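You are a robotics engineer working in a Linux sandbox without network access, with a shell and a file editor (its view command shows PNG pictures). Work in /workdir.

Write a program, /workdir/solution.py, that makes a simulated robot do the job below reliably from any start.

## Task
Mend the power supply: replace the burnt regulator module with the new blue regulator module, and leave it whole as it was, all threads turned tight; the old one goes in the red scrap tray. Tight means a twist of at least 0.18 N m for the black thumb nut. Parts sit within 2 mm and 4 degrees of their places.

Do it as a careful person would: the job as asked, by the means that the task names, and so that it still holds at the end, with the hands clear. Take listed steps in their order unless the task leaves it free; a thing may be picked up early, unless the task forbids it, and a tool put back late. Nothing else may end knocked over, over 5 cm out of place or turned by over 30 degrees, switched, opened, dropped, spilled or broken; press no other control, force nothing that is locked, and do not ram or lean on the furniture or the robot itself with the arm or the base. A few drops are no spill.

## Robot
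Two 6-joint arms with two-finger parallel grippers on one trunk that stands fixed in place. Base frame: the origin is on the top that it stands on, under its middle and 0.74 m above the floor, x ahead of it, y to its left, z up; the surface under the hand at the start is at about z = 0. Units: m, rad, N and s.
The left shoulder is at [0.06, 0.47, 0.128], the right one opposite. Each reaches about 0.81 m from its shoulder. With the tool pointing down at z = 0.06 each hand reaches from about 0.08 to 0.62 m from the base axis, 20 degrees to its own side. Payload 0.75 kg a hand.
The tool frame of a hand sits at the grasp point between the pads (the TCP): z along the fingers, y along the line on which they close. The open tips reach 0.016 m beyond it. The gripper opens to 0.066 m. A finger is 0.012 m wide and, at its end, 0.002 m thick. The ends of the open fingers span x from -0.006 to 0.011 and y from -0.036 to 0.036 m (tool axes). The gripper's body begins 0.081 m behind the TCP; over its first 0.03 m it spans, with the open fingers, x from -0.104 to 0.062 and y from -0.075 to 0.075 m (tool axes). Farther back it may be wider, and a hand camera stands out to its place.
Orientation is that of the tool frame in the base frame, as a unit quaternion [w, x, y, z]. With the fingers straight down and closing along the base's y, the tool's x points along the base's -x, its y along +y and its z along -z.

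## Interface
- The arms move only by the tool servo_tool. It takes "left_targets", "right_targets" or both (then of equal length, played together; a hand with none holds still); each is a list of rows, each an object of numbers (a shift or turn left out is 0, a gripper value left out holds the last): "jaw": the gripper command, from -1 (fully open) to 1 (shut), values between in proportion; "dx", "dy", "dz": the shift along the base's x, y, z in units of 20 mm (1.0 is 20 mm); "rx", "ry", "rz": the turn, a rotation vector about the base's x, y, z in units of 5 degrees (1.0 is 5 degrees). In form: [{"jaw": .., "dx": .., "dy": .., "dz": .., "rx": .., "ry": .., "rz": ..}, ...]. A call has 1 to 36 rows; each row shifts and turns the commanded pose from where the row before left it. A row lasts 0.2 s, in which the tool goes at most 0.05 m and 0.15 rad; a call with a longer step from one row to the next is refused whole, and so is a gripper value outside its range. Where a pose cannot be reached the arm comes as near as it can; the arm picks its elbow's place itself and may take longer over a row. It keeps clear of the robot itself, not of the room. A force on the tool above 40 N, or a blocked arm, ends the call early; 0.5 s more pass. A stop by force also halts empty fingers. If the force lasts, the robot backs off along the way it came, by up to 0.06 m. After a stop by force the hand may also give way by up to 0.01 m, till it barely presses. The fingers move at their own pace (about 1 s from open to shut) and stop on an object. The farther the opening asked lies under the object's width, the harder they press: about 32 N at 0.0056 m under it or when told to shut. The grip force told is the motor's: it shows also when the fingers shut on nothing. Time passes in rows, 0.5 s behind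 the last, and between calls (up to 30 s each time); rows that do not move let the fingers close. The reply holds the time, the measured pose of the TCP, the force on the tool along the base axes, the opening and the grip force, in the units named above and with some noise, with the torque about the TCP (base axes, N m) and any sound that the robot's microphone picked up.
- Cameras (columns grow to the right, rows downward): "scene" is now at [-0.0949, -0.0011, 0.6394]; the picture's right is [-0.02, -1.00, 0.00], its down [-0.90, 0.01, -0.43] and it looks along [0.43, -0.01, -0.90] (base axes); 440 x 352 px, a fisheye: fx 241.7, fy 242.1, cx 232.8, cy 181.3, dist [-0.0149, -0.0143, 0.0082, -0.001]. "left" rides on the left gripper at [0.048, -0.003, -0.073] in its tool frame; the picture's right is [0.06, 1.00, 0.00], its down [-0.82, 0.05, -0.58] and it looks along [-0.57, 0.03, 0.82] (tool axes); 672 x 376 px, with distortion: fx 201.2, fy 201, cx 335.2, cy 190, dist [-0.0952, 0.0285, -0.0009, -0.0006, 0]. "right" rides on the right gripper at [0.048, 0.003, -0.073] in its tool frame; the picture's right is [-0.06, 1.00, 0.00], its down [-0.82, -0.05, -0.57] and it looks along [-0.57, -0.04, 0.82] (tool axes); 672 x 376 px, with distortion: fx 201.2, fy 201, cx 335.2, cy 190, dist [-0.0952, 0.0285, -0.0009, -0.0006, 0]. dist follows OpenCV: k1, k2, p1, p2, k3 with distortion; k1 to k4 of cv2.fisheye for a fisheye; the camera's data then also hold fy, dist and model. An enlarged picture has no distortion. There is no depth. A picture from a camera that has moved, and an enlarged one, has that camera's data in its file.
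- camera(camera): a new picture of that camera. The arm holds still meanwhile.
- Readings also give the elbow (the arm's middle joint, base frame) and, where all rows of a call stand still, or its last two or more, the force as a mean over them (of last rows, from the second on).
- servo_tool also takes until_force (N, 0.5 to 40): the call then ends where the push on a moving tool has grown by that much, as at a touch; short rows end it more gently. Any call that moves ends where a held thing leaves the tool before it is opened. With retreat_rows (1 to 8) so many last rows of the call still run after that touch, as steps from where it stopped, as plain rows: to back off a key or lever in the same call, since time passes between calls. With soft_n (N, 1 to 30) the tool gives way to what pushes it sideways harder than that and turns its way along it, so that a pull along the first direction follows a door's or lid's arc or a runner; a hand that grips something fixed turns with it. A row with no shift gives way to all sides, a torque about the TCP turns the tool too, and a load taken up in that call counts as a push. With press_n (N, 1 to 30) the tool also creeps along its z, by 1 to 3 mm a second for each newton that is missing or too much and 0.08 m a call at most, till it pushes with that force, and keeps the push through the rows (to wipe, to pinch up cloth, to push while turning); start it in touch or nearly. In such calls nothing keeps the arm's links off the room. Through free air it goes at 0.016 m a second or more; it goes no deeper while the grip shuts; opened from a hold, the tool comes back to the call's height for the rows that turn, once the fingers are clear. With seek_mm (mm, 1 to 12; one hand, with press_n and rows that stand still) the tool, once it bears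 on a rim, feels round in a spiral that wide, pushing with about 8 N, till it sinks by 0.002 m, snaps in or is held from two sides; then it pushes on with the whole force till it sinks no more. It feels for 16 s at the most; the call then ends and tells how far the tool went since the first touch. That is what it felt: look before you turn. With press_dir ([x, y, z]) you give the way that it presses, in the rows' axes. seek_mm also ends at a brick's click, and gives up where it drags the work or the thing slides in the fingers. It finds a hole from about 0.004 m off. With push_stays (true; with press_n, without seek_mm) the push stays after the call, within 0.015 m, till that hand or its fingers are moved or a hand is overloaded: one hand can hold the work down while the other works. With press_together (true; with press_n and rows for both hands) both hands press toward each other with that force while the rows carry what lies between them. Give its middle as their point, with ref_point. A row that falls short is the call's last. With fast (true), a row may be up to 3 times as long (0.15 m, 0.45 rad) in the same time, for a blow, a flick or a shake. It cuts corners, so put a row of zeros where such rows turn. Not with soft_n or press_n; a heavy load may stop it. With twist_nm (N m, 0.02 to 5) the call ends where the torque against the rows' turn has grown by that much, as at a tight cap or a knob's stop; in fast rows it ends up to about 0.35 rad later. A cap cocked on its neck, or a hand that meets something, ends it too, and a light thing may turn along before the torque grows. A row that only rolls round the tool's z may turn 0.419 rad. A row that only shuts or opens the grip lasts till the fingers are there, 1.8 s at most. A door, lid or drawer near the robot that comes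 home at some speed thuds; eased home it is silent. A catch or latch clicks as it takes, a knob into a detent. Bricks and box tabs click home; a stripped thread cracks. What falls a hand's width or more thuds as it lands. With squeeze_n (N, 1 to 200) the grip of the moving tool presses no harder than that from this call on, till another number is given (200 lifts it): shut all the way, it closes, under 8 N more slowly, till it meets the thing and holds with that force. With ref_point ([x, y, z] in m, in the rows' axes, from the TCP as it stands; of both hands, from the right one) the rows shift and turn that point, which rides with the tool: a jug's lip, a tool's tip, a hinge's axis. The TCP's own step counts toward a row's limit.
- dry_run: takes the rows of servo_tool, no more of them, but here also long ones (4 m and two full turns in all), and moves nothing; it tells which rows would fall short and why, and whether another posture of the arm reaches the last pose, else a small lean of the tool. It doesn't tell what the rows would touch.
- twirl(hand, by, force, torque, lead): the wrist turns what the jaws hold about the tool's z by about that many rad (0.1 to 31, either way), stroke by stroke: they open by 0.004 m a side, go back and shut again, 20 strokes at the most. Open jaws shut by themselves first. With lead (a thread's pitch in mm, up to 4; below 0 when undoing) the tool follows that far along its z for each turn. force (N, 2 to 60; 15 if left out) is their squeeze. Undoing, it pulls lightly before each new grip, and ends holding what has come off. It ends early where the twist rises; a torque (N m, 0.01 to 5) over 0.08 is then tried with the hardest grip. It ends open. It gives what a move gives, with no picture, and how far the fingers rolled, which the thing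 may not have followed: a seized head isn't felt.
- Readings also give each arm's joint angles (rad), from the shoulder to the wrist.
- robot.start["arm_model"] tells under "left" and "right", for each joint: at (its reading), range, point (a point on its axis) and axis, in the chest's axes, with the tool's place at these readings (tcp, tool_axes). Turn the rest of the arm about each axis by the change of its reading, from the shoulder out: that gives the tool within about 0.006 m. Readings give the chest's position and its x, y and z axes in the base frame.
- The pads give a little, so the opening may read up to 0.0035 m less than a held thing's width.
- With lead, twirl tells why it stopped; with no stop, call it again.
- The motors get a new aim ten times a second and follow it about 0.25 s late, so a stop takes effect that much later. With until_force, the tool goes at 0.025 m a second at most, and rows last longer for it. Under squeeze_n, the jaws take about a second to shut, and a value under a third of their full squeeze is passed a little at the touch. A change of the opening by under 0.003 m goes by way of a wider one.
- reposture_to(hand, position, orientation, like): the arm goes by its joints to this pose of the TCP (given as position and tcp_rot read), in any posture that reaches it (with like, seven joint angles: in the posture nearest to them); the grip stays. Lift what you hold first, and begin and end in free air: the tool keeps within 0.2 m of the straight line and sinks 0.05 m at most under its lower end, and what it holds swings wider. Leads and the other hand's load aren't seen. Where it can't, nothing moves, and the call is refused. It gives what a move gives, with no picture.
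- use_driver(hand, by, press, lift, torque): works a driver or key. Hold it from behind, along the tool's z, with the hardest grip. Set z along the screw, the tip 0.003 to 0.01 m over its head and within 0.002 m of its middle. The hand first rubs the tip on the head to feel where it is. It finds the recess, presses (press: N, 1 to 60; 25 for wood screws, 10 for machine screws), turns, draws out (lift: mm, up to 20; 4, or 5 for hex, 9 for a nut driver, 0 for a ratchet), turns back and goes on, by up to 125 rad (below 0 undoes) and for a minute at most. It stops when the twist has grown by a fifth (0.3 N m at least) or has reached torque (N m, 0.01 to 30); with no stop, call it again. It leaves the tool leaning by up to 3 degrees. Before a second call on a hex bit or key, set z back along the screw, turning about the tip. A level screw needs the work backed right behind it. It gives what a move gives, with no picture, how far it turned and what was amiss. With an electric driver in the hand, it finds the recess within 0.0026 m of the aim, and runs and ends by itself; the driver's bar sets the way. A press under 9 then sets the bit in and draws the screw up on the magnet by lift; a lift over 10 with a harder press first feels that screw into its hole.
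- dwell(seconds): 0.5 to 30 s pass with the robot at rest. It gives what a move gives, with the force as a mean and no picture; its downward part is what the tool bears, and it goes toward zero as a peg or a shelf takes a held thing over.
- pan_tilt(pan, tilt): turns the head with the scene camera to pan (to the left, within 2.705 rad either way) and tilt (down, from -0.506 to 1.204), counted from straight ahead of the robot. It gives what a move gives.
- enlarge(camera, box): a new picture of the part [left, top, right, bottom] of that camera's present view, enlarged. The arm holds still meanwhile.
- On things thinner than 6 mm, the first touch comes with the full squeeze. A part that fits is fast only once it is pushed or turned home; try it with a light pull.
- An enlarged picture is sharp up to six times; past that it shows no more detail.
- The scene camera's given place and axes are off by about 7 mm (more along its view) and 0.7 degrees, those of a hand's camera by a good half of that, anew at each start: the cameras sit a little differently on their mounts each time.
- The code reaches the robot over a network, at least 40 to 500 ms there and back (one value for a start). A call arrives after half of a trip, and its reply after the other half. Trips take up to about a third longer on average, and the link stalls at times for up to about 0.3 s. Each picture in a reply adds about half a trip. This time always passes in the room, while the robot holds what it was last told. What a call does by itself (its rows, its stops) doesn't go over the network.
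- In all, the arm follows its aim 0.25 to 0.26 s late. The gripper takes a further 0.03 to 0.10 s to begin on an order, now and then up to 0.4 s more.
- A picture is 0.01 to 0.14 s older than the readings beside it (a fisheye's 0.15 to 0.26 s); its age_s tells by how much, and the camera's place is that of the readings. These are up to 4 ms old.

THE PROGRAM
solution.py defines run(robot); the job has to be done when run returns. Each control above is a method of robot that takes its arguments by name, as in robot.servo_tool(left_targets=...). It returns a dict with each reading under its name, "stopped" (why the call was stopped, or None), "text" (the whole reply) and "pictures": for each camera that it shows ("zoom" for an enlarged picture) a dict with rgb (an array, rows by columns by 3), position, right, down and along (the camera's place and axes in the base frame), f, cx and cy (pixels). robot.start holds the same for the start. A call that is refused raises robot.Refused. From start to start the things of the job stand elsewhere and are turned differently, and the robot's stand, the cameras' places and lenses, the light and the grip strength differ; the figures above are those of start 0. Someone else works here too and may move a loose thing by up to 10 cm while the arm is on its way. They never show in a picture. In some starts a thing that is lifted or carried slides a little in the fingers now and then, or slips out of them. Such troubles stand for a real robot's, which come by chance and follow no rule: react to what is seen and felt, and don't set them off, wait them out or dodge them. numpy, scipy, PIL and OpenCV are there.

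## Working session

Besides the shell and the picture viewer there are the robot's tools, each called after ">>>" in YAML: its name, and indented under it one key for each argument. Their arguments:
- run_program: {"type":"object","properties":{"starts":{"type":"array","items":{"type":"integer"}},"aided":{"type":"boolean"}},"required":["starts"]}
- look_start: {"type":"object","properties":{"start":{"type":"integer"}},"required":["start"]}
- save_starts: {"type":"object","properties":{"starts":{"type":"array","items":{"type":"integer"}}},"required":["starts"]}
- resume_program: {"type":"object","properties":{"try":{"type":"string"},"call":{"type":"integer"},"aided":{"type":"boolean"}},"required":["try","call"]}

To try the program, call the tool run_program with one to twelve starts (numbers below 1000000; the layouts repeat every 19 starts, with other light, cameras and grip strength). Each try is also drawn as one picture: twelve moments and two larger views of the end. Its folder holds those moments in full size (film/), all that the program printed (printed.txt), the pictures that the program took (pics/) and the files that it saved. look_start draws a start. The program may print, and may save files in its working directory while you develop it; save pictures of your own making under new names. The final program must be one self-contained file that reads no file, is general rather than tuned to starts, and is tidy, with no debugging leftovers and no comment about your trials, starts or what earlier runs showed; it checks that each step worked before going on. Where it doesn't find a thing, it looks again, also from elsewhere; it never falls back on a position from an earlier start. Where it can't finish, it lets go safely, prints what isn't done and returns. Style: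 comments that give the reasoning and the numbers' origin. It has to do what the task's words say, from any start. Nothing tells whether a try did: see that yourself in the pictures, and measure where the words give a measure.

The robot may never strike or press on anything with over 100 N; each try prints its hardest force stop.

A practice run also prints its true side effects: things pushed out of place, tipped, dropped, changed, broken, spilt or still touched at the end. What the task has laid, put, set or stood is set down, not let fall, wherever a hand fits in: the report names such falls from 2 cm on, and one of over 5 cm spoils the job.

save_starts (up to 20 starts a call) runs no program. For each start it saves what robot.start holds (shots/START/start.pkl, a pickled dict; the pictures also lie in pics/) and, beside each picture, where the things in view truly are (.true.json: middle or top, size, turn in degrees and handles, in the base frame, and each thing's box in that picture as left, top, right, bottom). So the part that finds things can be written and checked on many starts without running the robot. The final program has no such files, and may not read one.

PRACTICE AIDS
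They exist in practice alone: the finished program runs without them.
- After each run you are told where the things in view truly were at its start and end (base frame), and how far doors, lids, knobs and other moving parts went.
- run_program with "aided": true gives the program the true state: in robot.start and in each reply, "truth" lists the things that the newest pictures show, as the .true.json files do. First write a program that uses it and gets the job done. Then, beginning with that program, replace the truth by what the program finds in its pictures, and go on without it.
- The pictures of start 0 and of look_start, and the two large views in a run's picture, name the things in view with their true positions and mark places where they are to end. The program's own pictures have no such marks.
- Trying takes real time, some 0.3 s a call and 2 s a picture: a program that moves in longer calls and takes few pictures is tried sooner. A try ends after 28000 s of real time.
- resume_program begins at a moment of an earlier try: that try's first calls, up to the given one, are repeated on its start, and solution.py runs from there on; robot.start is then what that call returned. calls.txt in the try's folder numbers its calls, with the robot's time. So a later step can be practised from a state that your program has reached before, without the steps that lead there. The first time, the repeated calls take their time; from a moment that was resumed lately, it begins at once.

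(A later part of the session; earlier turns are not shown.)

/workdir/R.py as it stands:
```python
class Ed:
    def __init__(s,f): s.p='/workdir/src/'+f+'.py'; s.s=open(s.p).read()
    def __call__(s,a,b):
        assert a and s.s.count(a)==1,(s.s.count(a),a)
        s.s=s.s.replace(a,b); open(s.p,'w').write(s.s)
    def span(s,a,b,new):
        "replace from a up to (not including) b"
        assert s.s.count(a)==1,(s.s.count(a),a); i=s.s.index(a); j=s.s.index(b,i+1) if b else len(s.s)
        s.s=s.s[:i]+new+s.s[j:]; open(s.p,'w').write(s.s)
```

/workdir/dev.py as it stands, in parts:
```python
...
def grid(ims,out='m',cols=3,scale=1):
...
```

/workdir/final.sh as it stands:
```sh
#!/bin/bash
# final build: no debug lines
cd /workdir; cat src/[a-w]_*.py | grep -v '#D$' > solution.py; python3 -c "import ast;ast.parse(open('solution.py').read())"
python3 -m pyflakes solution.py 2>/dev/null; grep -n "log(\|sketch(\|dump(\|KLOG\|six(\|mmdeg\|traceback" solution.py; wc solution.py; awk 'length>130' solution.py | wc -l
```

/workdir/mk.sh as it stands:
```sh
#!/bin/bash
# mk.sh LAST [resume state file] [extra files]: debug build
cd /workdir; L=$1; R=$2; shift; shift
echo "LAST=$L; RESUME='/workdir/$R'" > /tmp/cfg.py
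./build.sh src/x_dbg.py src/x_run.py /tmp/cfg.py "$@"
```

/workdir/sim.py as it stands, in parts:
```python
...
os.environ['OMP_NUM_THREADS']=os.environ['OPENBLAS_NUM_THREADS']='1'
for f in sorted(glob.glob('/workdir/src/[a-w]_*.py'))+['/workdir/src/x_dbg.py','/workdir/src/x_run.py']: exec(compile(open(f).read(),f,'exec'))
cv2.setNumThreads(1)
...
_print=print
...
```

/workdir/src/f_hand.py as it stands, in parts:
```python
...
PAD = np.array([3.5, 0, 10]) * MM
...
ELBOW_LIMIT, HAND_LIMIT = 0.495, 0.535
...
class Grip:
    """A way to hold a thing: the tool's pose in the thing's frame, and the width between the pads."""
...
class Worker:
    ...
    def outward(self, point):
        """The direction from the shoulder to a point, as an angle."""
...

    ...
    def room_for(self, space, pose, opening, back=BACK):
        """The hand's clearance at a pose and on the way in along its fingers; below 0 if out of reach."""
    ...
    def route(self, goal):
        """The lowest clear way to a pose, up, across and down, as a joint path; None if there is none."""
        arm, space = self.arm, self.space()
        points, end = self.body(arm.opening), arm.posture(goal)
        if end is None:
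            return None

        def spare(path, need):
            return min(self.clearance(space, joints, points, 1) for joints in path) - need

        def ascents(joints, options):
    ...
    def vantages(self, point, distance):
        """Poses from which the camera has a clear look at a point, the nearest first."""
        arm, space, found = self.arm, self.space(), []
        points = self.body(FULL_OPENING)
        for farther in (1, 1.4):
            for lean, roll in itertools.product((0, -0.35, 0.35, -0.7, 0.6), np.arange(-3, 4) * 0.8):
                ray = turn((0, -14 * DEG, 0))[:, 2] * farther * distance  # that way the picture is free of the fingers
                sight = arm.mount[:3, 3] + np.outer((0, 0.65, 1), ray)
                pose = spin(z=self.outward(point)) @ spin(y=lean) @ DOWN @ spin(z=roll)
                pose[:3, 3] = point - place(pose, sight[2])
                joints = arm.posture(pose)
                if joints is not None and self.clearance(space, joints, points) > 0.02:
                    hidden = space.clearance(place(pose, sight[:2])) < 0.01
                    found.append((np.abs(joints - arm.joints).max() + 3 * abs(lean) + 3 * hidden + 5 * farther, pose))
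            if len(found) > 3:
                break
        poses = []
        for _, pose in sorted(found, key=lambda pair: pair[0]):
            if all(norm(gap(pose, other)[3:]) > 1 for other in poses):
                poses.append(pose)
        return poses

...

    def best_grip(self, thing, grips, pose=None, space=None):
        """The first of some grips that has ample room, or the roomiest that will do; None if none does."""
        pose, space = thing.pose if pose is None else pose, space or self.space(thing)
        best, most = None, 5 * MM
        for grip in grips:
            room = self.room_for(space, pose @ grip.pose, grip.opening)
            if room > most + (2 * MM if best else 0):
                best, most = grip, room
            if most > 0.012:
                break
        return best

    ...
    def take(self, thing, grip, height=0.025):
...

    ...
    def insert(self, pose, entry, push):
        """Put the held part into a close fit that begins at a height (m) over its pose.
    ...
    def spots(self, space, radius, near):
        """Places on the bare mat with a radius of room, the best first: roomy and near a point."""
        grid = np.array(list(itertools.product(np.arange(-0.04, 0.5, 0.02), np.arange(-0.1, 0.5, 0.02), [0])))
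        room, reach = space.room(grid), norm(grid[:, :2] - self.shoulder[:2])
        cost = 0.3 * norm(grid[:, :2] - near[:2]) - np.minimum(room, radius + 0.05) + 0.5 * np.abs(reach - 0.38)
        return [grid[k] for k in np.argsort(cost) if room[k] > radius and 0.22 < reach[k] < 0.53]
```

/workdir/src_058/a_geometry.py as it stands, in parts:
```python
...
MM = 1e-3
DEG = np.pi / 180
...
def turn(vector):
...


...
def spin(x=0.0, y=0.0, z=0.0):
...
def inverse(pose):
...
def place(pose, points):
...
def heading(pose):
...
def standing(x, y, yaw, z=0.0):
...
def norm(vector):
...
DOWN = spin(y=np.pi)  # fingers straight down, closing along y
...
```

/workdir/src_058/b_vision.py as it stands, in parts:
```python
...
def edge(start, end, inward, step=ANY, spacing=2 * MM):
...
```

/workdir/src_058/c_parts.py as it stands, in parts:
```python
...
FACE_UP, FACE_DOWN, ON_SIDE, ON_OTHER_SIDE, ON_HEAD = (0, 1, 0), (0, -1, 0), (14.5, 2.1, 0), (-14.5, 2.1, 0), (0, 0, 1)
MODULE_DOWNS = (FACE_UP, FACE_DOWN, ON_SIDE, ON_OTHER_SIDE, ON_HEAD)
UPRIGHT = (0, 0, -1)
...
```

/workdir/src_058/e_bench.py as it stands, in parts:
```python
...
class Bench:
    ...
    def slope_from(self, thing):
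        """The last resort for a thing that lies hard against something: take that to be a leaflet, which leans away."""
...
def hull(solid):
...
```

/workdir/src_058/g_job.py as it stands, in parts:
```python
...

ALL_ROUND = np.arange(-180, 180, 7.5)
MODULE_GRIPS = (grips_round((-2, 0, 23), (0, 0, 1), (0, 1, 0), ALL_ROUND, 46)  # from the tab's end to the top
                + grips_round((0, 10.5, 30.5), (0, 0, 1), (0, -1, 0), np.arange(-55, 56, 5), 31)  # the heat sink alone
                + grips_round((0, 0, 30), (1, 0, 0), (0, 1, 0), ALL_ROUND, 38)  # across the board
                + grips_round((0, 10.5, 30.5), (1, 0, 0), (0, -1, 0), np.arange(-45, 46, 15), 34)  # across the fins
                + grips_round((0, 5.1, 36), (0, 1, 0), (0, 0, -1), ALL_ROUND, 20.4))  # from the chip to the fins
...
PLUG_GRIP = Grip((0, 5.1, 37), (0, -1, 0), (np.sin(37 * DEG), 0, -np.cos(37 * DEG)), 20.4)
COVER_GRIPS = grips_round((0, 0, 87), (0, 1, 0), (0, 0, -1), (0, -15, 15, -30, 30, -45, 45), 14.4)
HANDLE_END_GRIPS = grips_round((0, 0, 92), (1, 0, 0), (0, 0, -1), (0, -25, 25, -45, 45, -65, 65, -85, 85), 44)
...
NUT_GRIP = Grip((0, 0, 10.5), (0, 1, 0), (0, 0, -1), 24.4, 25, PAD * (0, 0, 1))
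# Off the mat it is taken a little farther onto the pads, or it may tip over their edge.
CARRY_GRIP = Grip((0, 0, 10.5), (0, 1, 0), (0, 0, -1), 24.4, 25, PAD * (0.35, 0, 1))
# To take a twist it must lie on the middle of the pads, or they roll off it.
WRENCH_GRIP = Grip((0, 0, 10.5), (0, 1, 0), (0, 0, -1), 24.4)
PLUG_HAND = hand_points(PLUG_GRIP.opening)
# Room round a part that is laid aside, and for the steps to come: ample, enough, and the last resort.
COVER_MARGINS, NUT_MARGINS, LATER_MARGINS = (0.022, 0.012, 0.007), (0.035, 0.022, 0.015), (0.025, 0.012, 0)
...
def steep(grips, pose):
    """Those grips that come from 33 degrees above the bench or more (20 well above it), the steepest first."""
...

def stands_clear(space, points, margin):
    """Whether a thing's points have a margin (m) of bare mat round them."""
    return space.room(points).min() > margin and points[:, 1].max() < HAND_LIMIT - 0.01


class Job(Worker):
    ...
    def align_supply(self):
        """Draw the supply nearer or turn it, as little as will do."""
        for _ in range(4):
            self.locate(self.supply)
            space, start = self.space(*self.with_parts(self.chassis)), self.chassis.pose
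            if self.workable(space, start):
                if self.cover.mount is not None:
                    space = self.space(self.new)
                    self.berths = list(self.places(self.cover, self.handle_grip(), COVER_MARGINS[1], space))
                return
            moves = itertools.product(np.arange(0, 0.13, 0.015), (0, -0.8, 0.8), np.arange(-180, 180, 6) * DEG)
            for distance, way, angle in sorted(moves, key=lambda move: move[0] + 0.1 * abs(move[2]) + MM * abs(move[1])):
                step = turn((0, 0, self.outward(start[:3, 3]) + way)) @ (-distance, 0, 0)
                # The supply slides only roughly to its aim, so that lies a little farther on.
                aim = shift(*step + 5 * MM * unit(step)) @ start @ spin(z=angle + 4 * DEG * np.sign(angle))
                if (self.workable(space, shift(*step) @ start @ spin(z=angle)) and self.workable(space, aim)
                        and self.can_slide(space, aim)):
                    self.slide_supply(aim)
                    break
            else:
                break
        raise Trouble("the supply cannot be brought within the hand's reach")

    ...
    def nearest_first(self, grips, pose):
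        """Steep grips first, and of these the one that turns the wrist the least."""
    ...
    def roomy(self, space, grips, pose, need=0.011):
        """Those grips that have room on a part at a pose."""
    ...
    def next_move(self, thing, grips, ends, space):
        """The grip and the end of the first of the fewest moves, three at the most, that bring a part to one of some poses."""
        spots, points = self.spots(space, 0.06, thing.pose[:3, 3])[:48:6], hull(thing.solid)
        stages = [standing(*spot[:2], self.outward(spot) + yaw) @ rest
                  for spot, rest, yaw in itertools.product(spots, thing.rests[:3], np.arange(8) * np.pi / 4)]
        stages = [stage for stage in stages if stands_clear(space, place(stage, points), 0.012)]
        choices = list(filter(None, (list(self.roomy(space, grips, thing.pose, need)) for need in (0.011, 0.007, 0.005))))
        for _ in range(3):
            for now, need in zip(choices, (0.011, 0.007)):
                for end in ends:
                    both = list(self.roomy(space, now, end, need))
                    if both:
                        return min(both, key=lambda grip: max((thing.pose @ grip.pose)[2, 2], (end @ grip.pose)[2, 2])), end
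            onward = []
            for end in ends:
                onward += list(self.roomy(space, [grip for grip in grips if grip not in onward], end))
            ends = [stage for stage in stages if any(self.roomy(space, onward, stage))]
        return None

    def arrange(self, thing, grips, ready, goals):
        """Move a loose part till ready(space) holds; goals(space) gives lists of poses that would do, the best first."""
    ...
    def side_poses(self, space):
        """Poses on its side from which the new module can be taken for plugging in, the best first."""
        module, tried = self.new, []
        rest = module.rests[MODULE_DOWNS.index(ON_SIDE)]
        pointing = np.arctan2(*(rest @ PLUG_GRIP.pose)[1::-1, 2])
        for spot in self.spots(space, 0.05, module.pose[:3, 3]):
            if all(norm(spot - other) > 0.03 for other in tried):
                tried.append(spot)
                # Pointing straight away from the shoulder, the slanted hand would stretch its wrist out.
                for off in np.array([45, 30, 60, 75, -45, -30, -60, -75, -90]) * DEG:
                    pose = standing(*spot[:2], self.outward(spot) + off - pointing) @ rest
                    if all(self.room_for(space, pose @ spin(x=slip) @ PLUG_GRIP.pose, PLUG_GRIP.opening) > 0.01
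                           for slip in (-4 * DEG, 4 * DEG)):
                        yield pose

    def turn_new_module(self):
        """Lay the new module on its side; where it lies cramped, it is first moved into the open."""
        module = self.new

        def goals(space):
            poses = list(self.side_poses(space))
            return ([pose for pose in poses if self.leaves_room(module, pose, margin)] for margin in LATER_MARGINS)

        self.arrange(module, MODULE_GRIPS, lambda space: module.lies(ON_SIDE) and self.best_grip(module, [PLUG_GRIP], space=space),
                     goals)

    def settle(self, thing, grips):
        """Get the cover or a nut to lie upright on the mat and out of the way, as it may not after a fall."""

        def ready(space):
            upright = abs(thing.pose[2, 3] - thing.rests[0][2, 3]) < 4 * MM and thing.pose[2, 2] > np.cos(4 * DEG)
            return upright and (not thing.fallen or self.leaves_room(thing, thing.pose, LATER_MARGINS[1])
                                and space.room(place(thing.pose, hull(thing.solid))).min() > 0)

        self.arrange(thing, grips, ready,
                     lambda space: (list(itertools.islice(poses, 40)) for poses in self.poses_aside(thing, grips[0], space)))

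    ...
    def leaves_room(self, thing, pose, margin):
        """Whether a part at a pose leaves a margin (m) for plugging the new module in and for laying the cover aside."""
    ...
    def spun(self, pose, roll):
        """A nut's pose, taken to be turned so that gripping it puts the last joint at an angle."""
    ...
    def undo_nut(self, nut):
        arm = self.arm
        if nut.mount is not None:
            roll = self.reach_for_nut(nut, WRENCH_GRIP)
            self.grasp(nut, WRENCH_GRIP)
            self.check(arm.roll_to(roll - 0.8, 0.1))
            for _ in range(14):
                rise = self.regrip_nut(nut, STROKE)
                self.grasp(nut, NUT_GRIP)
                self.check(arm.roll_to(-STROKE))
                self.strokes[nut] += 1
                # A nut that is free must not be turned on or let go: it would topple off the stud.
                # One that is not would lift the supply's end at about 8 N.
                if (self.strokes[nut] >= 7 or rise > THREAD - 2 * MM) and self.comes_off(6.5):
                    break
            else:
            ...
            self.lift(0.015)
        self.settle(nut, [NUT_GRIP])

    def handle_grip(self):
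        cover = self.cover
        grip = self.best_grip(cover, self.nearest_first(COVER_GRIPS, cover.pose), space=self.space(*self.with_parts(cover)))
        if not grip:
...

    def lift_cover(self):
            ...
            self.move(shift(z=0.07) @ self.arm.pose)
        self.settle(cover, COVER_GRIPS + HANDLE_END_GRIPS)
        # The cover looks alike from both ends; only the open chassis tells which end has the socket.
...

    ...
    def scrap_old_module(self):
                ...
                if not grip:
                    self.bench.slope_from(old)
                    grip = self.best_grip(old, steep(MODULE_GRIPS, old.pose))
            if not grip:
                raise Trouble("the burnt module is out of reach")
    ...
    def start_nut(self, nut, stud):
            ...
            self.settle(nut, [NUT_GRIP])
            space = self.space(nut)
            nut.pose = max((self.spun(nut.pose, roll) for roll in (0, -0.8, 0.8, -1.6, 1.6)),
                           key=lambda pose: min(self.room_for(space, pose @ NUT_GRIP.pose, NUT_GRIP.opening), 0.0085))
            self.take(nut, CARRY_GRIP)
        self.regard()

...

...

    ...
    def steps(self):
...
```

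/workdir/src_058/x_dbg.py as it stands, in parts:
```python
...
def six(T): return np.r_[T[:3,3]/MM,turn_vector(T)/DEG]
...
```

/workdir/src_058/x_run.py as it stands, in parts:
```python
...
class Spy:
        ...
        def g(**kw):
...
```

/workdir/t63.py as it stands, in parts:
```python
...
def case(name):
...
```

```bash
cd /workdir && pkill -f sim.py; cat > /tmp/e.py <<'E'
import sys; sys.path.insert(0,'/workdir')
from R import Ed
r=Ed('f_hand')
r('''        for farther in (1, 1.4):
''','''        for farther, tilt in ((1, 0), (1.4, 0), (1.2, 0.55)):  # tilted, it looks towards the wall from well inside
''')
r('''                pose = spin(z=self.outward(point)) @ spin(y=lean) @ DOWN @ spin(z=roll)
''','''                pose = spin(x=tilt) @ spin(z=self.outward(point)) @ spin(y=lean) @ DOWN @ spin(z=roll)
''')
r('''found.append((np.abs(joints - arm.joints).max() + 3 * abs(lean) + 3 * hidden + 5 * farther, pose))''',
  '''cost = np.abs(joints - arm.joints).max() + 3 * (abs(lean) + hidden) + 5 * (farther + tilt)
                    found.append((cost, pose))''')
r('''    def best_grip(self, thing, grips, pose=None, space=None):
        """The first of some grips that has ample room, or the roomiest that will do; None if none does."""
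        pose, space = thing.pose if pose is None else pose, space or self.space(thing)
        best, most = None, 5 * MM
        for grip in grips:
            room = self.room_for(space, pose @ grip.pose, grip.opening)
''','''    def best_grip(self, thing, grips, space=None, need=5 * MM):
        """The first of some grips that has ample room, or the roomiest that has what is needed; None if none has."""
        space, best, most = space or self.space(thing), None, need
        for grip in grips:
            room = self.room_for(space, thing.pose @ grip.pose, grip.opening)
''')
r('''        """Places on the bare mat with a radius of room, the best first: roomy and near a point."""
''','''        """Places on the bare mat with a radius of room, the best first: roomy, near a point and easy to reach."""
''')
r('''        cost = 0.3 * norm(grid[:, :2] - near[:2]) - np.minimum(room, radius + 0.05) + 0.5 * np.abs(reach - 0.38)
''','''        awkward = np.abs(reach - 0.38) + np.maximum(grid[:, 1] - (HAND_LIMIT - 0.12), 0)
        cost = 0.3 * norm(grid[:, :2] - near[:2]) - np.minimum(room, radius + 0.05) + 0.5 * awkward
''')
r=Ed('g_job')
r('''ALL_ROUND = np''','''def nut_grips(leans):
    """Grips on a loose nut from all sides. It lies a little way onto the pads, or it may tip over their edge."""
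    return [Grip((0, 0, 10.5), way[:, 1], way @ turn((0, lean * DEG, 0)) @ UPRIGHT, 24.4, 25, PAD * (0.35, 0, 1))
            for lean in leans for way in (turn((0, 0, yaw * DEG)) for yaw in range(0, 360, 18))]


ALL_ROUND = np''')
r('''# Off the mat it is taken a little farther onto the pads, or it may tip over their edge.
CARRY_GRIP = Grip((0, 0, 10.5), (0, 1, 0), (0, 0, -1), 24.4, 25, PAD * (0.35, 0, 1))
''','')
r('''PLUG_HAND = hand''','''CARRY_GRIPS, SLANTED_GRIPS = nut_grips([0]), nut_grips([-25, 25, -40, 40])
PLUG_HAND = hand''')
r('''itertools.product(spots, thing.rests[:3], np''','''itertools.product(spots, thing.rests[:4], np''')
r('''        choices = list(filter(None, (list(self.roomy(space, grips, thing.pose, need)) for need in (0.011, 0.007, 0.005))))
        for _ in range(3):
            for now, need in zip(choices, (0.011, 0.007)):
''','''        choices = list(filter(None, (list(self.roomy(space, grips, thing.pose, need * MM)) for need in (11, 7, 5, 3))))
        for _ in range(3 if choices else 0):
            for now, need in ((choices[0], 0.011), (choices[:2][-1], 0.007)):
''')
r('''    def settle(self, thing, grips):
        """Get the cover or a nut to lie upright on the mat and out of the way, as it may not after a fall."""

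        def ready(space):
            upright = abs(thing.pose[2, 3] - thing.rests[0][2, 3]) < 4 * MM and thing.pose[2, 2] > np.cos(4 * DEG)
            return upright and (not thing.fallen or self.leaves_room(thing, thing.pose, LATER_MARGINS[1])
                                and space.room(place(thing.pose, hull(thing.solid))).min() > 0)

        self.arrange(thing, grips, ready,
''','''    def settle(self, thing):
        """Get the cover or a nut to lie upright on the mat, out of the way and within reach of its usual grips."""
        grips, others = (COVER_GRIPS, HANDLE_END_GRIPS) if thing is self.cover else (CARRY_GRIPS, SLANTED_GRIPS)

        def ready(space):
            upright = abs(thing.pose[2, 3] - thing.rests[0][2, 3]) < 4 * MM and thing.pose[2, 2] > np.cos(4 * DEG)
            apart = not thing.fallen or (self.leaves_room(thing, thing.pose, LATER_MARGINS[1])
                                         and space.room(place(thing.pose, hull(thing.solid))).min() > 0)
            return upright and apart and self.best_grip(thing, grips, space)

        self.arrange(thing, grips + others, ready,
''')
s=open('/workdir/src/g_job.py').read()
s=s.replace('self.settle(nut, [NUT_GRIP])','self.settle(nut)').replace('self.settle(cover, COVER_GRIPS + HANDLE_END_GRIPS)','self.settle(cover)').replace(', space=self.space(',', self.space(').replace(', space=space)',', space)')
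open('/workdir/src/g_job.py','w').write(s)
r=Ed('g_job')
r('''            space = self.space(nut)
            nut.pose = max((self.spun(nut.pose, roll) for roll in (0, -0.8, 0.8, -1.6, 1.6)),
                           key=lambda pose: min(self.room_for(space, pose @ NUT_GRIP.pose, NUT_GRIP.opening), 0.0085))
            self.take(nut, CARRY_GRIP)
''','''            grip = self.best_grip(nut, self.nearest_first(CARRY_GRIPS, nut.pose))
            nut.pose = nut.pose @ grip.pose @ inverse(CARRY_GRIPS[0].pose)  # being round, it may be taken to lie so
            self.take(nut, CARRY_GRIPS[0])
''')
r('''                    self.bench.slope_from(old)
                    grip = self.best_grip(old, steep(MODULE_GRIPS, old.pose))
''','''                    self.bench.slope_from(old)
                    grip = self.best_grip(old, steep(MODULE_GRIPS, old.pose), need=3 * MM)
''')
E
python3 /tmp/e.py; grep -n "best_grip(" src/g_job.py src/f_hand.py | cut -c1-190; cat > t67.py <<'E'
exec(open('t63.py').read())
def log(*a):
    if a[0] in('TROUBLE','move'): _print('  ',*a[:5])
for name,step in eval(os.environ['C']):
    j=case(name); t=time.process_time()
    try: j.steps()[step][1](); _print(name,'ok',round(time.process_time()-t),flush=True)
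    except Trouble as e: _print(name,e,round(time.process_time()-t),flush=True)
E
(C="[(1,2),(15,2),(24,2),(113,9)]" python3 t67.py > /tmp/a.txt 2>&1 &); C="[(9,2),(100,7),(120,9)]" python3 t67.py; sleep 20; cat /tmp/a.txt
```

```text
src/g_job.py:302:        self.arrange(module, MODULE_GRIPS, lambda space: module.lies(ON_SIDE) and self.best_grip(module, [PLUG_GRIP], space),
src/g_job.py:313:            return upright and apart and self.best_grip(thing, grips, space)
src/g_job.py:460:        grip = self.best_grip(cover, self.nearest_first(COVER_GRIPS, cover.pose), self.space(*self.with_parts(cover)))
src/g_job.py:486:                grip = self.best_grip(old, self.nearest_first(PULL_GRIPS, old.pose), self.space(old, self.chassis))
src/g_job.py:491:                grip = self.best_grip(old, steep(MODULE_GRIPS, old.pose))
src/g_job.py:494:                    grip = self.best_grip(old, steep(MODULE_GRIPS, old.pose), need=3 * MM)
src/g_job.py:569:            grip = self.best_grip(cover, [
src/g_job.py:610:            grip = self.best_grip(nut, self.nearest_first(CARRY_GRIPS, nut.pose))
src/f_hand.py:370:    def best_grip(self, thing, grips, space=None, need=5 * MM):
9 ok 0
100 there is no room to turn the new module 13
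120 there is no room to turn a thumb nut 2
   move 50 0.046 [ 0.12  0.04 -0.99] [-0.11  0.07 -0.99]
   move 38 0.046 [ 0.53 -0.29 -0.79] [-0.44 -0.54 -0.72]
1 ok 23
   move 23 0.046 [-0.27  0.01 -0.96] [ 0.25 -0.11 -0.96]
15 ok 5
```

```bash
cd /workdir && cat /tmp/a.txt; cat > t68.py <<'E'
exec(open('t63.py').read())
j=case(120); t=j.nuts[0]; sp=j.space(t); _print(six(t.pose))
for k in range(0,100,20): _print([round(j.room_for(sp,t.pose@g.pose,g.opening)/MM) for g in (CARRY_GRIPS+SLANTED_GRIPS)[k:k+20]])
j=case(113); t=j.nuts[0]; sp=j.space(t); _print(six(t.pose))
for k in range(0,100,20): _print([round(j.room_for(sp,t.pose@g.pose,g.opening)/MM) for g in (CARRY_GRIPS+SLANTED_GRIPS)[k:k+20]])
j=case(100); t=j.new; sp=j.space(t); P=list(j.side_poses(sp)); _print([(np.round(p[:2,3],2),round(heading(p@inverse(t.rests[2]))/DEG)) for p in P]); _print([[int(j.leaves_room(t,p,m)) for p in P] for m in LATER_MARGINS])
_print('spots',np.round(j.spots(sp,.06,t.pose[:3,3]),2)[:,:2].tolist())
_print('onward',[[MODULE_GRIPS.index(g) for g in j.roomy(sp,MODULE_GRIPS,p)] for p in P])
_print('now',[MODULE_GRIPS.index(g) for g in j.roomy(sp,MODULE_GRIPS,t.pose)])
E
python3 t68.py; sed -n '/^def finger_corners/,/^def /p' src/*.py | head -20
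```

```text
   move 50 0.046 [ 0.12  0.04 -0.99] [-0.11  0.07 -0.99]
   move 38 0.046 [ 0.53 -0.29 -0.79] [-0.44 -0.54 -0.72]
1 ok 23
   move 23 0.046 [-0.27  0.01 -0.96] [ 0.25 -0.11 -0.96]
15 ok 5
[185.12 -12.78   0.     0.     0.   106.18]
[0, 0, 0, 0, 0, 0, 0, 0, 0, 0, 0, 0, 0, 0, 0, 0, 0, 0, 0, 0]
[0, 0, 0, 0, 0, 0, 0, 0, 0, 0, 0, 0, 0, 0, 0, 0, 0, 0, 0, 0]
[0, 0, 0, 0, 0, 0, 0, 0, 0, 0, 0, 0, 0, 0, 0, 0, 0, 0, 0, 0]
[0, 0, 0, 0, 0, 0, 0, 0, 0, 0, 0, 0, 0, 0, 0, 0, 0, 0, 0, 0]
[0, 0, 0, 0, 0, 0, 0, 0, 0, 0, 0, 0, 0, 0, 0, 0, 0, 0, 0, 0]
[211.88  49.41   0.     0.     0.   -73.14]
[0, 0, 0, 0, 0, 0, 0, 0, 0, 0, 0, 0, 0, 0, 0, 0, 0, 0, 0, 0]
[0, 0, 0, 6, 0, 0, 0, 0, 0, 0, 0, 0, 0, 0, 0, 0, 0, 0, 0, 0]
[0, 0, 0, 0, 0, 0, 0, 0, 0, 0, 0, 0, 0, 4, 0, 0, 0, 0, 0, 0]
[0, 0, 0, 5, 0, 0, 0, 0, 0, 0, 0, 0, 0, 0, 0, 0, 0, 0, 0, 0]
[0, 0, 0, 0, 0, 0, 0, 0, 0, 0, 0, 0, 0, 0, 0, 0, 0, 0, 0, 0]
[(array([0.48, 0.34]), -155), (array([0.47, 0.34]), -140), (array([0.47, 0.2 ]), 104), (array([0.16, 0.26]), 172), (array([0.12, 0.24]), 22), (array([-0.02,  0.14]), 20), (array([-0.  ,  0.21]), 7), (array([-0.  ,  0.22]), -8)]
[[1, 1, 1, 1, 1, 1, 1, 1], [1, 1, 1, 1, 1, 1, 1, 1], [1, 1, 1, 1, 1, 1, 1, 1]]
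spots [[0.46, 0.32], [0.46, 0.3], [0.46, 0.34], [0.44, 0.26], [0.46, 0.28], [0.46, 0.26], [0.46, 0.24], [0.46, 0.22], [0.48, 0.44], [0.48, 0.46], [0.48, 0.48], [0.08, 0.1], [0.1, 0.08], [0.08, 0.08], [0.06, 0.1], [0.04, 0.14], [0.06, 0.12], [0.04, 0.12], [0.1, 0.06], [0.12, 0.04], [0.04, 0.16], [0.02, 0.12], [0.02, 0.14], [0.14, 0.02], [0.2, 0.28], [0.14, 0.0], [0.16, 0.0], [0.18, 0.02], [0.04, 0.18], [0.16, 0.02], [0.06, 0.14], [0.14, 0.04], [0.04, 0.2], [0.06, 0.24], [0.2, 0.3], [0.18, 0.28], [0.12, 0.02], [0.02, 0.16], [0.06, 0.22], [0.18, 0.0], [0.08, 0.24], [0.06, 0.16], [0.04, 0.22], [0.14, -0.02], [0.06, 0.2], [0.06, 0.18], [0.1, 0.24], [0.14, 0.26], [0.02, 0.18], [0.08, 0.22], [0.12, 0.24], [0.12, 0.0], [0.1, 0.22], [0.04, 0.24], [0.2, 0.0], [0.16, -0.02], [0.02, 0.2], [0.14, -0.04], [0.12, -0.02], [0.02, 0.22], [0.18, -0.02], [0.12, -0.04], [0.02, 0.24], [0.16, -0.04]]
onward [[28, 29, 276, 278, 279, 30, 31, 280, 281, 282, 283, 284, 285, 286, 287, 289, 291], [26, 28, 29, 30, 31, 282, 283, 285, 287, 289, 291], [24, 25, 276, 277, 278, 279, 22, 280, 281, 20, 282, 283, 18, 284, 285, 287, 289, 291], [27, 25, 276, 277, 274, 275, 278, 279, 22, 23, 280, 281, 282, 283, 284, 285, 287, 289, 291], [26, 28, 30, 270, 271, 282, 283, 268, 269, 284, 285, 266, 267, 287, 264, 289, 262, 291], [278, 280, 281, 282, 283, 284, 285, 286, 287, 289, 291], [274, 284, 285, 286, 287, 289, 291], [274, 280, 281, 282, 283, 284, 285, 287, 289, 291]]
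now [116, 117, 119, 114, 115, 112, 113]
def finger_corners(opening, side):
    """Corners of a hull round one finger (mm), from its tip back to the gripper's body."""
    corners = [(x, y, 17) for x in (-2, 9) for y in (-0.3, 2)]
    corners += [(x, y, z) for z, xs, ys in ((-5, (-9.5, 13.5), (1, 12)), (-45, (-22, 22), (4, 32)))
                for x in xs for y in ys]
    return (np.array(corners) * MM + (0, opening / 2, 0)) * (1, side, 1)


def finger_mask(view):
```

```bash
cd /workdir && cat /tmp/a.txt | tail -n +6; cat > t68.py <<'E'
exec(open('t63.py').read())
for name in (100,24):
  self=j=case(name); thing=j.new; space=j.space(thing); ends=list(j.side_poses(space)); grips=MODULE_GRIPS; t0=time.time()
  spots, points = self.spots(space, 0.06, thing.pose[:3, 3])[:48:6], hull(thing.solid)
  stages = [standing(*spot[:2], self.outward(spot) + yaw) @ rest for spot, rest, yaw in itertools.product(spots, thing.rests[:4], np.arange(8) * np.pi / 4)]
  stages = [stage for stage in stages if stands_clear(space, place(stage, points), 0.012)]
  kind=lambda T:int(np.argmax([r[2,:3]@T[2,:3] for r in thing.rests]))
  _print(name,kind(thing.pose),len(ends),np.round(spots,2)[:,:2].tolist(),np.bincount([kind(s) for s in stages]))
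  for _ in range(4):
    onward = []
    for end in ends: onward += list(self.roomy(space, [grip for grip in grips if grip not in onward], end))
    ends = [stage for stage in stages if any(self.roomy(space, onward, stage))]
    _print(sorted(map(grips.index,onward)),np.bincount([kind(s) for s in ends]),round(time.time()-t0))
E
python3 t68.py
```

```text
   move 324 0.020399999999999998 [-0.07 -0.13 -0.99] [-0.07 -0.13 -0.99]
   move 58 0.046 [ 0.31  0.62 -0.72] [ 0.22 -0.57 -0.79]
   move 36 0.046 [-0.26  0.66 -0.71] [ 0.49 -0.34 -0.8 ]
24 ok 20
   move 53 0.024399999999999998 [ 0.4  -0.14 -0.91] [ 0.38 -0.18 -0.91]
113 ok 2
100 1 8 [[0.46, 0.32], [0.46, 0.24], [0.1, 0.08], [0.1, 0.06], [0.2, 0.28], [0.06, 0.14], [0.12, 0.02], [0.04, 0.22]] [64 64 64 64]
[18, 20, 22, 23, 24, 25, 26, 27, 28, 29, 30, 31, 262, 264, 266, 267, 268, 269, 270, 271, 274, 275, 276, 277, 278, 279, 280, 281, 282, 283, 284, 285, 286, 287, 289, 291] [ 0  0 64] 1
[12, 14, 16, 17, 18, 19, 20, 21, 22, 23, 24, 25, 26, 27, 28, 29, 30, 31, 32, 33, 34, 35, 36, 37, 39, 41, 136, 138, 140, 262, 264, 266, 267, 268, 269, 270, 271, 272, 273, 274, 275, 276, 277, 278, 279, 280, 281, 282, 283, 284, 285, 286, 287, 289, 291] [ 7  0 64] 2
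[12, 14, 16, 17, 18, 19, 20, 21, 22, 23, 24, 25, 26, 27, 28, 29, 30, 31, 32, 33, 34, 35, 36, 37, 38, 39, 40, 41, 42, 43, 44, 45, 46, 47, 48, 49, 51, 53, 136, 138, 140, 184, 186, 187, 188, 189, 190, 191, 192, 193, 194, 195, 199, 262, 264, 266, 267, 268, 269, 270, 271, 272, 273, 274, 275, 276, 277, 278, 279, 280, 281, 282, 283, 284, 285, 286, 287, 289, 291] [63  0 64] 4
[12, 14, 16, 17, 18, 19, 20, 21, 22, 23, 24, 25, 26, 27, 28, 29, 30, 31, 32, 33, 34, 35, 36, 37, 38, 39, 40, 41, 42, 43, 44, 45, 46, 47, 48, 49, 50, 51, 52, 53, 54, 55, 56, 57, 58, 59, 61, 63, 136, 138, 140, 176, 178, 180, 181, 182, 183, 184, 185, 186, 187, 188, 189, 190, 191, 192, 193, 194, 195, 196, 197, 198, 199, 200, 201, 203, 205, 262, 264, 266, 267, 268, 269, 270, 271, 272, 273, 274, 275, 276, 277, 278, 279, 280, 281, 282, 283, 284, 285, 286, 287, 289, 291] [64  0 64  6] 7
24 3 47 [[0.42, 0.34], [0.42, 0.3], [0.4, 0.28], [0.38, 0.26], [0.36, 0.4], [0.44, 0.32], [0.36, 0.42], [0.44, 0.44]] [64 64 64 64]
[12, 14, 15, 16, 17, 18, 19, 20, 21, 22, 23, 24, 25, 26, 27, 28, 29, 30, 31, 32, 33, 34, 35, 36, 37, 38, 39, 136, 138, 140, 141, 262, 264, 266, 267, 268, 269, 270, 271, 272, 273, 274, 275, 276, 277, 278, 279, 280, 281, 282, 283, 284, 285, 286, 287, 289, 291] [19  9 64] 2
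[12, 14, 15, 16, 17, 18, 19, 20, 21, 22, 23, 24, 25, 26, 27, 28, 29, 30, 31, 32, 33, 34, 35, 36, 37, 38, 39, 40, 41, 42, 43, 44, 45, 46, 47, 48, 49, 50, 51, 52, 53, 54, 55, 56, 57, 58, 59, 61, 63, 104, 106, 108, 109, 110, 111, 112, 113, 114, 115, 116, 117, 118, 119, 120, 121, 122, 123, 124, 125, 126, 127, 128, 129, 130, 131, 132, 133, 134, 135, 136, 137, 138, 139, 140, 141, 176, 178, 180, 181, 182, 183, 184, 185, 186, 187, 188, 189, 190, 191, 192, 193, 194, 195, 196, 197, 198, 199, 200, 201, 203, 205, 238, 239, 240, 241, 242, 243, 244, 245, 246, 247, 248, 249, 250, 251, 262, 264, 266, 267, 268, 269, 270, 271, 272, 273, 274, 275, 276, 277, 278, 279, 280, 281, 282, 283, 284, 285, 286, 287, 289, 291] [64 64 64 21] 7
[12, 14, 15, 16, 17, 18, 19, 20, 21, 22, 23, 24, 25, 26, 27, 28, 29, 30, 31, 32, 33, 34, 35, 36, 37, 38, 39, 40, 41, 42, 43, 44, 45, 46, 47, 48, 49, 50, 51, 52, 53, 54, 55, 56, 57, 58, 59, 60, 61, 62, 63, 64, 65, 66, 67, 68, 69, 70, 71, 72, 73, 74, 75, 76, 77, 78, 79, 80, 81, 83, 96, 97, 98, 99, 100, 101, 102, 103, 104, 105, 106, 107, 108, 109, 110, 111, 112, 113, 114, 115, 116, 117, 118, 119, 120, 121, 122, 123, 124, 125, 126, 127, 128, 129, 130, 131, 132, 133, 134, 135, 136, 137, 138, 139, 140, 141, 176, 178, 180, 181, 182, 183, 184, 185, 186, 187, 188, 189, 190, 191, 192, 193, 194, 195, 196, 197, 198, 199, 200, 201, 203, 205, 238, 239, 240, 241, 242, 243, 244, 245, 246, 247, 248, 249, 250, 251, 262, 264, 266, 267, 268, 269, 270, 271, 272, 273, 274, 275, 276, 277, 278, 279, 280, 281, 282, 283, 284, 285, 286, 287, 289, 291, 310, 312, 314, 315, 316, 317, 318, 319, 320, 321, 322, 323, 324, 325, 326, 327, 328, 329, 330, 331, 332, 333, 334, 335, 337, 339] [64 64 64 64] 19
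[12, 14, 15, 16, 17, 18, 19, 20, 21, 22, 23, 24, 25, 26, 27, 28, 29, 30, 31, 32, 33, 34, 35, 36, 37, 38, 39, 40, 41, 42, 43, 44, 45, 46, 47, 48, 49, 50, 51, 52, 53, 54, 55, 56, 57, 58, 59, 60, 61, 62, 63, 64, 65, 66, 67, 68, 69, 70, 71, 72, 73, 74, 75, 76, 77, 78, 79, 80, 81, 83, 85, 96, 97, 98, 99, 100, 101, 102, 103, 104, 105, 106, 107, 108, 109, 110, 111, 112, 113, 114, 115, 116, 117, 118, 119, 120, 121, 122, 123, 124, 125, 126, 127, 128, 129, 130, 131, 132, 133, 134, 135, 136, 137, 138, 139, 140, 141, 176, 178, 180, 181, 182, 183, 184, 185, 186, 187, 188, 189, 190, 191, 192, 193, 194, 195, 196, 197, 198, 199, 200, 201, 203, 205, 238, 239, 240, 241, 242, 243, 244, 245, 246, 247, 248, 249, 250, 251, 262, 264, 266, 267, 268, 269, 270, 271, 272, 273, 274, 275, 276, 277, 278, 279, 280, 281, 282, 283, 284, 285, 286, 287, 289, 291, 310, 312, 314, 315, 316, 317, 318, 319, 320, 321, 322, 323, 324, 325, 326, 327, 328, 329, 330, 331, 332, 333, 334, 335, 337, 339] [64 64 64 64] 30
```

```bash
cd /workdir && cat > /tmp/e.py <<'E'
import sys; sys.path.insert(0,'/workdir')
from R import Ed
r=Ed('g_job')
r('''        spots, points = self.spots(space, 0.06, thing.pose[:3, 3])[:48:6], hull(thing.solid)
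        stages = [standing(*spot[:2], self.outward(spot) + yaw) @ rest
                  for spot, rest, yaw in itertools.product(spots, thing.rests[:4], np.arange(8) * np.pi / 4)]
''','''        spots, points = spaced(self.spots(space, 0.05, thing.pose[:3, 3]), 0.04)[:16], hull(thing.solid)
        stages = [standing(*spot[:2], self.outward(spot) + yaw) @ rest
                  for spot, rest, yaw in itertools.product(spots, thing.rests[:4], np.arange(12) * np.pi / 6)]
''')
r('''def stands_clear(''','''def spaced(spots, distance):
    """Those spots that lie more than a distance (m) from all that were taken before them."""
    taken = []
    for spot in spots:
        if all(norm(spot - other) > distance for other in taken):
            taken.append(spot)
    return taken


def stands_clear(''')
s=open('/workdir/src/g_job.py').read()
a=s.index('        module, tried = self.new, []'); b=s.index('    def turn_new_module')
s=s[:a]+'''        rest = self.new.rests[MODULE_DOWNS.index(ON_SIDE)]
        pointing = np.arctan2(*(rest @ PLUG_GRIP.pose)[1::-1, 2])
        for spot in spaced(self.spots(space, 0.05, self.new.pose[:3, 3]), 0.03):
            # Pointing straight away from the shoulder, the slanted hand would stretch its wrist out.
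            for off in np.array([45, 30, 60, 75, -45, -30, -60, -75, -90]) * DEG:
                pose = standing(*spot[:2], self.outward(spot) + off - pointing) @ rest
                if all(self.room_for(space, pose @ spin(x=slip) @ PLUG_GRIP.pose, PLUG_GRIP.opening) > 0.01
                       for slip in (-4 * DEG, 4 * DEG)):
                    yield pose

'''+s[b:]
open('/workdir/src/g_job.py','w').write(s)
E
python3 /tmp/e.py; (C="[(24,2),(1,2)]" python3 t67.py > /tmp/a.txt 2>&1 &); C="[(100,7)]" python3 t67.py; sleep 45; cat /tmp/a.txt
```

```text
   move 119 0.031 [ 0.  0. -1.] [ 0. -0. -1.]
   move 141 0.031 [ 0.81  0.11 -0.57] [ 0.66  0.17 -0.73]
   move 27 0.046 [ 0.01  0.   -1.  ] [ 0.    0.01 -1.  ]
100 ok 15
   move 324 0.020399999999999998 [-0.07 -0.13 -0.99] [ 0.01  0.14 -0.99]
   move 59 0.046 [-0.04 -0.7  -0.72] [-0.6  -0.12 -0.79]
   move 36 0.046 [ 0.69  0.14 -0.71] [ 0.49 -0.34 -0.8 ]
24 ok 35
```

```bash
cd /workdir; cat /tmp/a.txt | tail -4; (nohup python3 sim.py 200 300 > /tmp/sim_c.txt 2>&1 &); ./mk.sh 19 none; python3 -c "import ast;ast.parse(open('solution.py').read())"; wc solution.py
```

```text
24 ok 35
   move 50 0.046 [ 0.12  0.04 -0.99] [-0.09  0.09 -0.99]
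   move 38 0.046 [ 0.44 -0.42 -0.79] [-0.44 -0.54 -0.72]
1 ok 27
  2417  15319 127202 solution.py
```

>>> run_program:
  starts: [57,67,60,62]
  aided: true

```text
start 57: the program ran to its end; ended at 1439 s after 823 calls; force stops 0; side effects: none; picture: runs/059_start57/film.png
truly, at the start (base frame, m): power supply chassis middle [0.314, 0.06, 0.042], turned -56.0 degrees; power supply cover middle [0.314, 0.06, 0.053], turned -56.0 degrees; blue regulator module middle [0.395, 0.209, 0.01], turned -114.0 degrees; black thumb nut middle [0.282, 0.108, 0.079], turned -56.0 degrees; black thumb nut middle [0.346, 0.012, 0.079], turned -56.0 degrees; red scrap tray top [0.43, 0.325, 0.004], turned -47.0 degrees; holding bar middle [0.34, -0.423, 0.018], turned -90.0 degrees; pink bar rest middle [0.34, -0.423, 0.007], turned -90.0 degrees; red scrap tray middle [0.43, 0.325, 0.014], turned 133.0 degrees; pink module holder middle [0.285, 0.265, 0.011], turned -90.0 degrees; computer leaflet middle [0.614, -0.298, 0.133], turned -90.0 degrees; power supply leaflet middle [0.654, 0.173, 0.133], turned -84.0 degrees; green blade fuse middle [0.452, -0.172, 0.024], turned -90.0 degrees; program card middle [0.394, -0.127, 0.044], turned -90.0 degrees; sound card middle [0.362, -0.127, 0.044], turned -90.0 degrees; processor card middle [0.33, -0.127, 0.044], turned -90.0 degrees
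truly, at the end (base frame, m): power supply chassis middle [0.308, 0.095, 0.042], turned -74.0 degrees; power supply cover middle [0.309, 0.095, 0.053], turned -74.0 degrees; blue regulator module middle [0.321, 0.07, 0.041], turned -74.0 degrees; black thumb nut middle [0.293, 0.151, 0.079], turned 40.0 degrees; black thumb nut middle [0.324, 0.039, 0.079], turned 43.0 degrees; burnt regulator module middle [0.424, 0.332, 0.022], turned 62.0 degrees; red scrap tray top [0.431, 0.325, 0.004], turned -47.0 degrees; pink module holder middle [0.285, 0.265, 0.011], turned -90.0 degrees; holding bar middle [0.34, -0.423, 0.018], turned -90.0 degrees; pink bar rest middle [0.34, -0.423, 0.007], turned -90.0 degrees; red scrap tray middle [0.431, 0.325, 0.014], turned 133.0 degrees; spacer sleeve middle [0.452, -0.078, 0.046], turned 90.0 degrees; serial card middle [0.298, -0.127, 0.044], turned -90.0 degrees; video card middle [0.266, -0.127, 0.044], turned -90.0 degrees; processor card middle [0.33, -0.127, 0.044], turned -90.0 degrees; memory card middle [0.234, -0.127, 0.044], turned -90.0 degrees
trouble: a thumb nut is not where it was
looking for a thumb nut again
a thumb nut is tightened to 0.31 N m
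a thumb nut is tightened to 0.34 N m

start 67: the program ran to its end; ended at 1466 s after 937 calls; force stops 0; side effects: none; picture: runs/059_start67/film.png
truly, at the start (base frame, m): power supply chassis middle [0.202, 0.102, 0.042], turned -54.0 degrees; power supply cover middle [0.202, 0.102, 0.053], turned -54.0 degrees; blue regulator module middle [0.409, 0.232, 0.01], turned 0.0 degrees; black thumb nut middle [0.168, 0.149, 0.079], turned -54.0 degrees; black thumb nut middle [0.235, 0.055, 0.079], turned -54.0 degrees; red scrap tray top [0.417, 0.105, 0.004], turned -78.0 degrees; holding bar middle [0.34, -0.423, 0.018], turned -90.0 degrees; pink bar rest middle [0.34, -0.423, 0.007], turned -90.0 degrees; computer leaflet middle [0.614, -0.298, 0.133], turned -90.0 degrees; green blade fuse middle [0.452, -0.172, 0.024], turned -90.0 degrees; program card middle [0.394, -0.127, 0.044], turned -90.0 degrees; sound card middle [0.362, -0.127, 0.044], turned -90.0 degrees; processor card middle [0.33, -0.127, 0.044], turned -90.0 degrees; pink module holder middle [0.408, 0.287, 0.011], turned -105.0 degrees; spacer sleeve middle [0.452, -0.124, 0.046], turned 90.0 degrees; serial card middle [0.298, -0.127, 0.044], turned -90.0 degrees
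truly, at the end (base frame, m): power supply chassis middle [0.201, 0.101, 0.042], turned -59.0 degrees; power supply cover middle [0.201, 0.1, 0.053], turned -59.0 degrees; blue regulator module middle [0.22, 0.079, 0.041], turned -59.0 degrees; black thumb nut middle [0.172, 0.15, 0.079], turned 45.0 degrees; black thumb nut middle [0.231, 0.051, 0.079], turned 61.0 degrees; burnt regulator module middle [0.41, 0.083, 0.022], turned 153.0 degrees; red scrap tray top [0.417, 0.104, 0.004], turned -78.0 degrees; pink module holder middle [0.408, 0.287, 0.011], turned -105.0 degrees; red scrap tray middle [0.417, 0.104, 0.014], turned 102.0 degrees; holding bar middle [0.34, -0.423, 0.018], turned -90.0 degrees; pink bar rest middle [0.34, -0.423, 0.007], turned -90.0 degrees; power supply leaflet middle [0.63, 0.242, 0.133], turned -79.0 degrees; spacer sleeve middle [0.452, -0.078, 0.046], turned 90.0 degrees; video card middle [0.266, -0.127, 0.044], turned -90.0 degrees; serial card middle [0.298, -0.127, 0.044], turned -90.0 degrees; memory card middle [0.234, -0.127, 0.044], turned -90.0 degrees
a thumb nut is tightened to 0.34 N m
a thumb nut is tightened to 0.32 N m

start 60: the program ran to its end; ended at 1519 s after 1003 calls; force stops 0; side effects: none; picture: runs/059_start60/film.png
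truly, at the start (base frame, m): power supply chassis middle [0.254, 0.08, 0.042], turned -64.0 degrees; power supply cover middle [0.254, 0.08, 0.053], turned -64.0 degrees; blue regulator module middle [0.407, 0.017, 0.01], turned -5.0 degrees; black thumb nut middle [0.229, 0.132, 0.079], turned -64.0 degrees; black thumb nut middle [0.279, 0.027, 0.079], turned -64.0 degrees; red scrap tray top [0.427, 0.232, 0.004], turned 79.0 degrees; serial card middle [0.298, -0.127, 0.044], turned -90.0 degrees; video card middle [0.266, -0.127, 0.044], turned -90.0 degrees; processor card middle [0.33, -0.127, 0.044], turned -90.0 degrees; memory card middle [0.234, -0.127, 0.044], turned -90.0 degrees; sound card middle [0.362, -0.127, 0.044], turned -90.0 degrees; program card middle [0.394, -0.127, 0.044], turned -90.0 degrees; pink card holder middle [0.315, -0.127, 0.018], turned -90.0 degrees; spacer sleeve middle [0.452, -0.078, 0.046], turned 90.0 degrees; spacer sleeve middle [0.452, -0.124, 0.046], turned 90.0 degrees; pink module holder middle [0.285, 0.265, 0.011], turned -90.0 degrees
truly, at the end (base frame, m): power supply chassis middle [0.257, 0.08, 0.042], turned -62.0 degrees; power supply cover middle [0.257, 0.08, 0.053], turned -62.0 degrees; blue regulator module middle [0.275, 0.058, 0.042], turned -62.0 degrees; black thumb nut middle [0.23, 0.131, 0.079], turned 105.0 degrees; black thumb nut middle [0.284, 0.029, 0.079], turned 67.0 degrees; burnt regulator module middle [0.437, 0.226, 0.022], turned 162.0 degrees; red scrap tray top [0.438, 0.232, 0.004], turned 73.0 degrees; pink module holder middle [0.279, 0.262, 0.011], turned -91.0 degrees; red scrap tray middle [0.438, 0.232, 0.014], turned -107.0 degrees; holding bar middle [0.34,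 -0.423, 0.018], turned -90.0 degrees; pink bar rest middle [0.34, -0.423, 0.007], turned -90.0 degrees; power supply leaflet middle [0.6, 0.206, 0.133], turned -92.0 degrees; spacer sleeve middle [0.452, -0.078, 0.046], turned 90.0 degrees; video card middle [0.266, -0.127, 0.044], turned -90.0 degrees; serial card middle [0.298, -0.127, 0.044], turned -90.0 degrees; memory card middle [0.234, -0.127, 0.044], turned -90.0 degrees
trouble: the cover slipped out of the fingers
looking for the cover again
a thumb nut is tightened to 0.32 N m
a thumb nut is tightened to 0.33 N m

start 62: the program ran to its end; ended at 1559 s after 797 calls; force stops 0; side effects: none; picture: runs/059_start62/film.png
truly, at the start (base frame, m): power supply chassis middle [0.395, 0.104, 0.042], turned -59.0 degrees; power supply cover middle [0.395, 0.104, 0.053], turned -59.0 degrees; blue regulator module middle [0.309, 0.339, 0.01], turned 57.0 degrees; black thumb nut middle [0.365, 0.154, 0.079], turned -59.0 degrees; black thumb nut middle [0.425, 0.054, 0.079], turned -59.0 degrees; red scrap tray top [0.191, 0.153, 0.004], turned -142.0 degrees; holding bar middle [0.34, -0.423, 0.018], turned -90.0 degrees; pink bar rest middle [0.34, -0.423, 0.007], turned -90.0 degrees; computer leaflet middle [0.614, -0.298, 0.133], turned -90.0 degrees; pink module holder middle [0.285, 0.265, 0.011], turned -90.0 degrees; green blade fuse middle [0.452, -0.172, 0.024], turned -90.0 degrees; program card middle [0.394, -0.127, 0.044], turned -90.0 degrees; sound card middle [0.362, -0.127, 0.044], turned -90.0 degrees; processor card middle [0.33, -0.127, 0.044], turned -90.0 degrees; spacer sleeve middle [0.452, -0.124, 0.046], turned 90.0 degrees; serial card middle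 [0.298, -0.127, 0.044], turned -90.0 degrees
truly, at the end (base frame, m): power supply chassis middle [0.376, 0.114, 0.042], turned -64.0 degrees; power supply cover middle [0.376, 0.114, 0.053], turned -64.0 degrees; blue regulator module middle [0.393, 0.091, 0.042], turned -64.0 degrees; black thumb nut middle [0.35, 0.166, 0.079], turned 26.0 degrees; black thumb nut middle [0.402, 0.062, 0.079], turned 4.0 degrees; burnt regulator module middle [0.201, 0.147, 0.022], turned -132.0 degrees; red scrap tray top [0.191, 0.153, 0.004], turned -142.0 degrees; pink module holder middle [0.285, 0.265, 0.011], turned -90.0 degrees; red scrap tray middle [0.191, 0.153, 0.014], turned 38.0 degrees; holding bar middle [0.34, -0.423, 0.018], turned -90.0 degrees; pink bar rest middle [0.34, -0.423, 0.007], turned -90.0 degrees; power supply leaflet middle [0.623, 0.186, 0.133], turned -90.0 degrees; spacer sleeve middle [0.452, -0.078, 0.046], turned 90.0 degrees; serial card middle [0.298, -0.127, 0.044], turned -90.0 degrees; processor card middle [0.33, -0.127, 0.044], turned -90.0 degrees; video card middle [0.266, -0.127, 0.044], turned -90.0 degrees
a thumb nut is tightened to 0.36 N m
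a thumb nut is tightened to 0.33 N m
```

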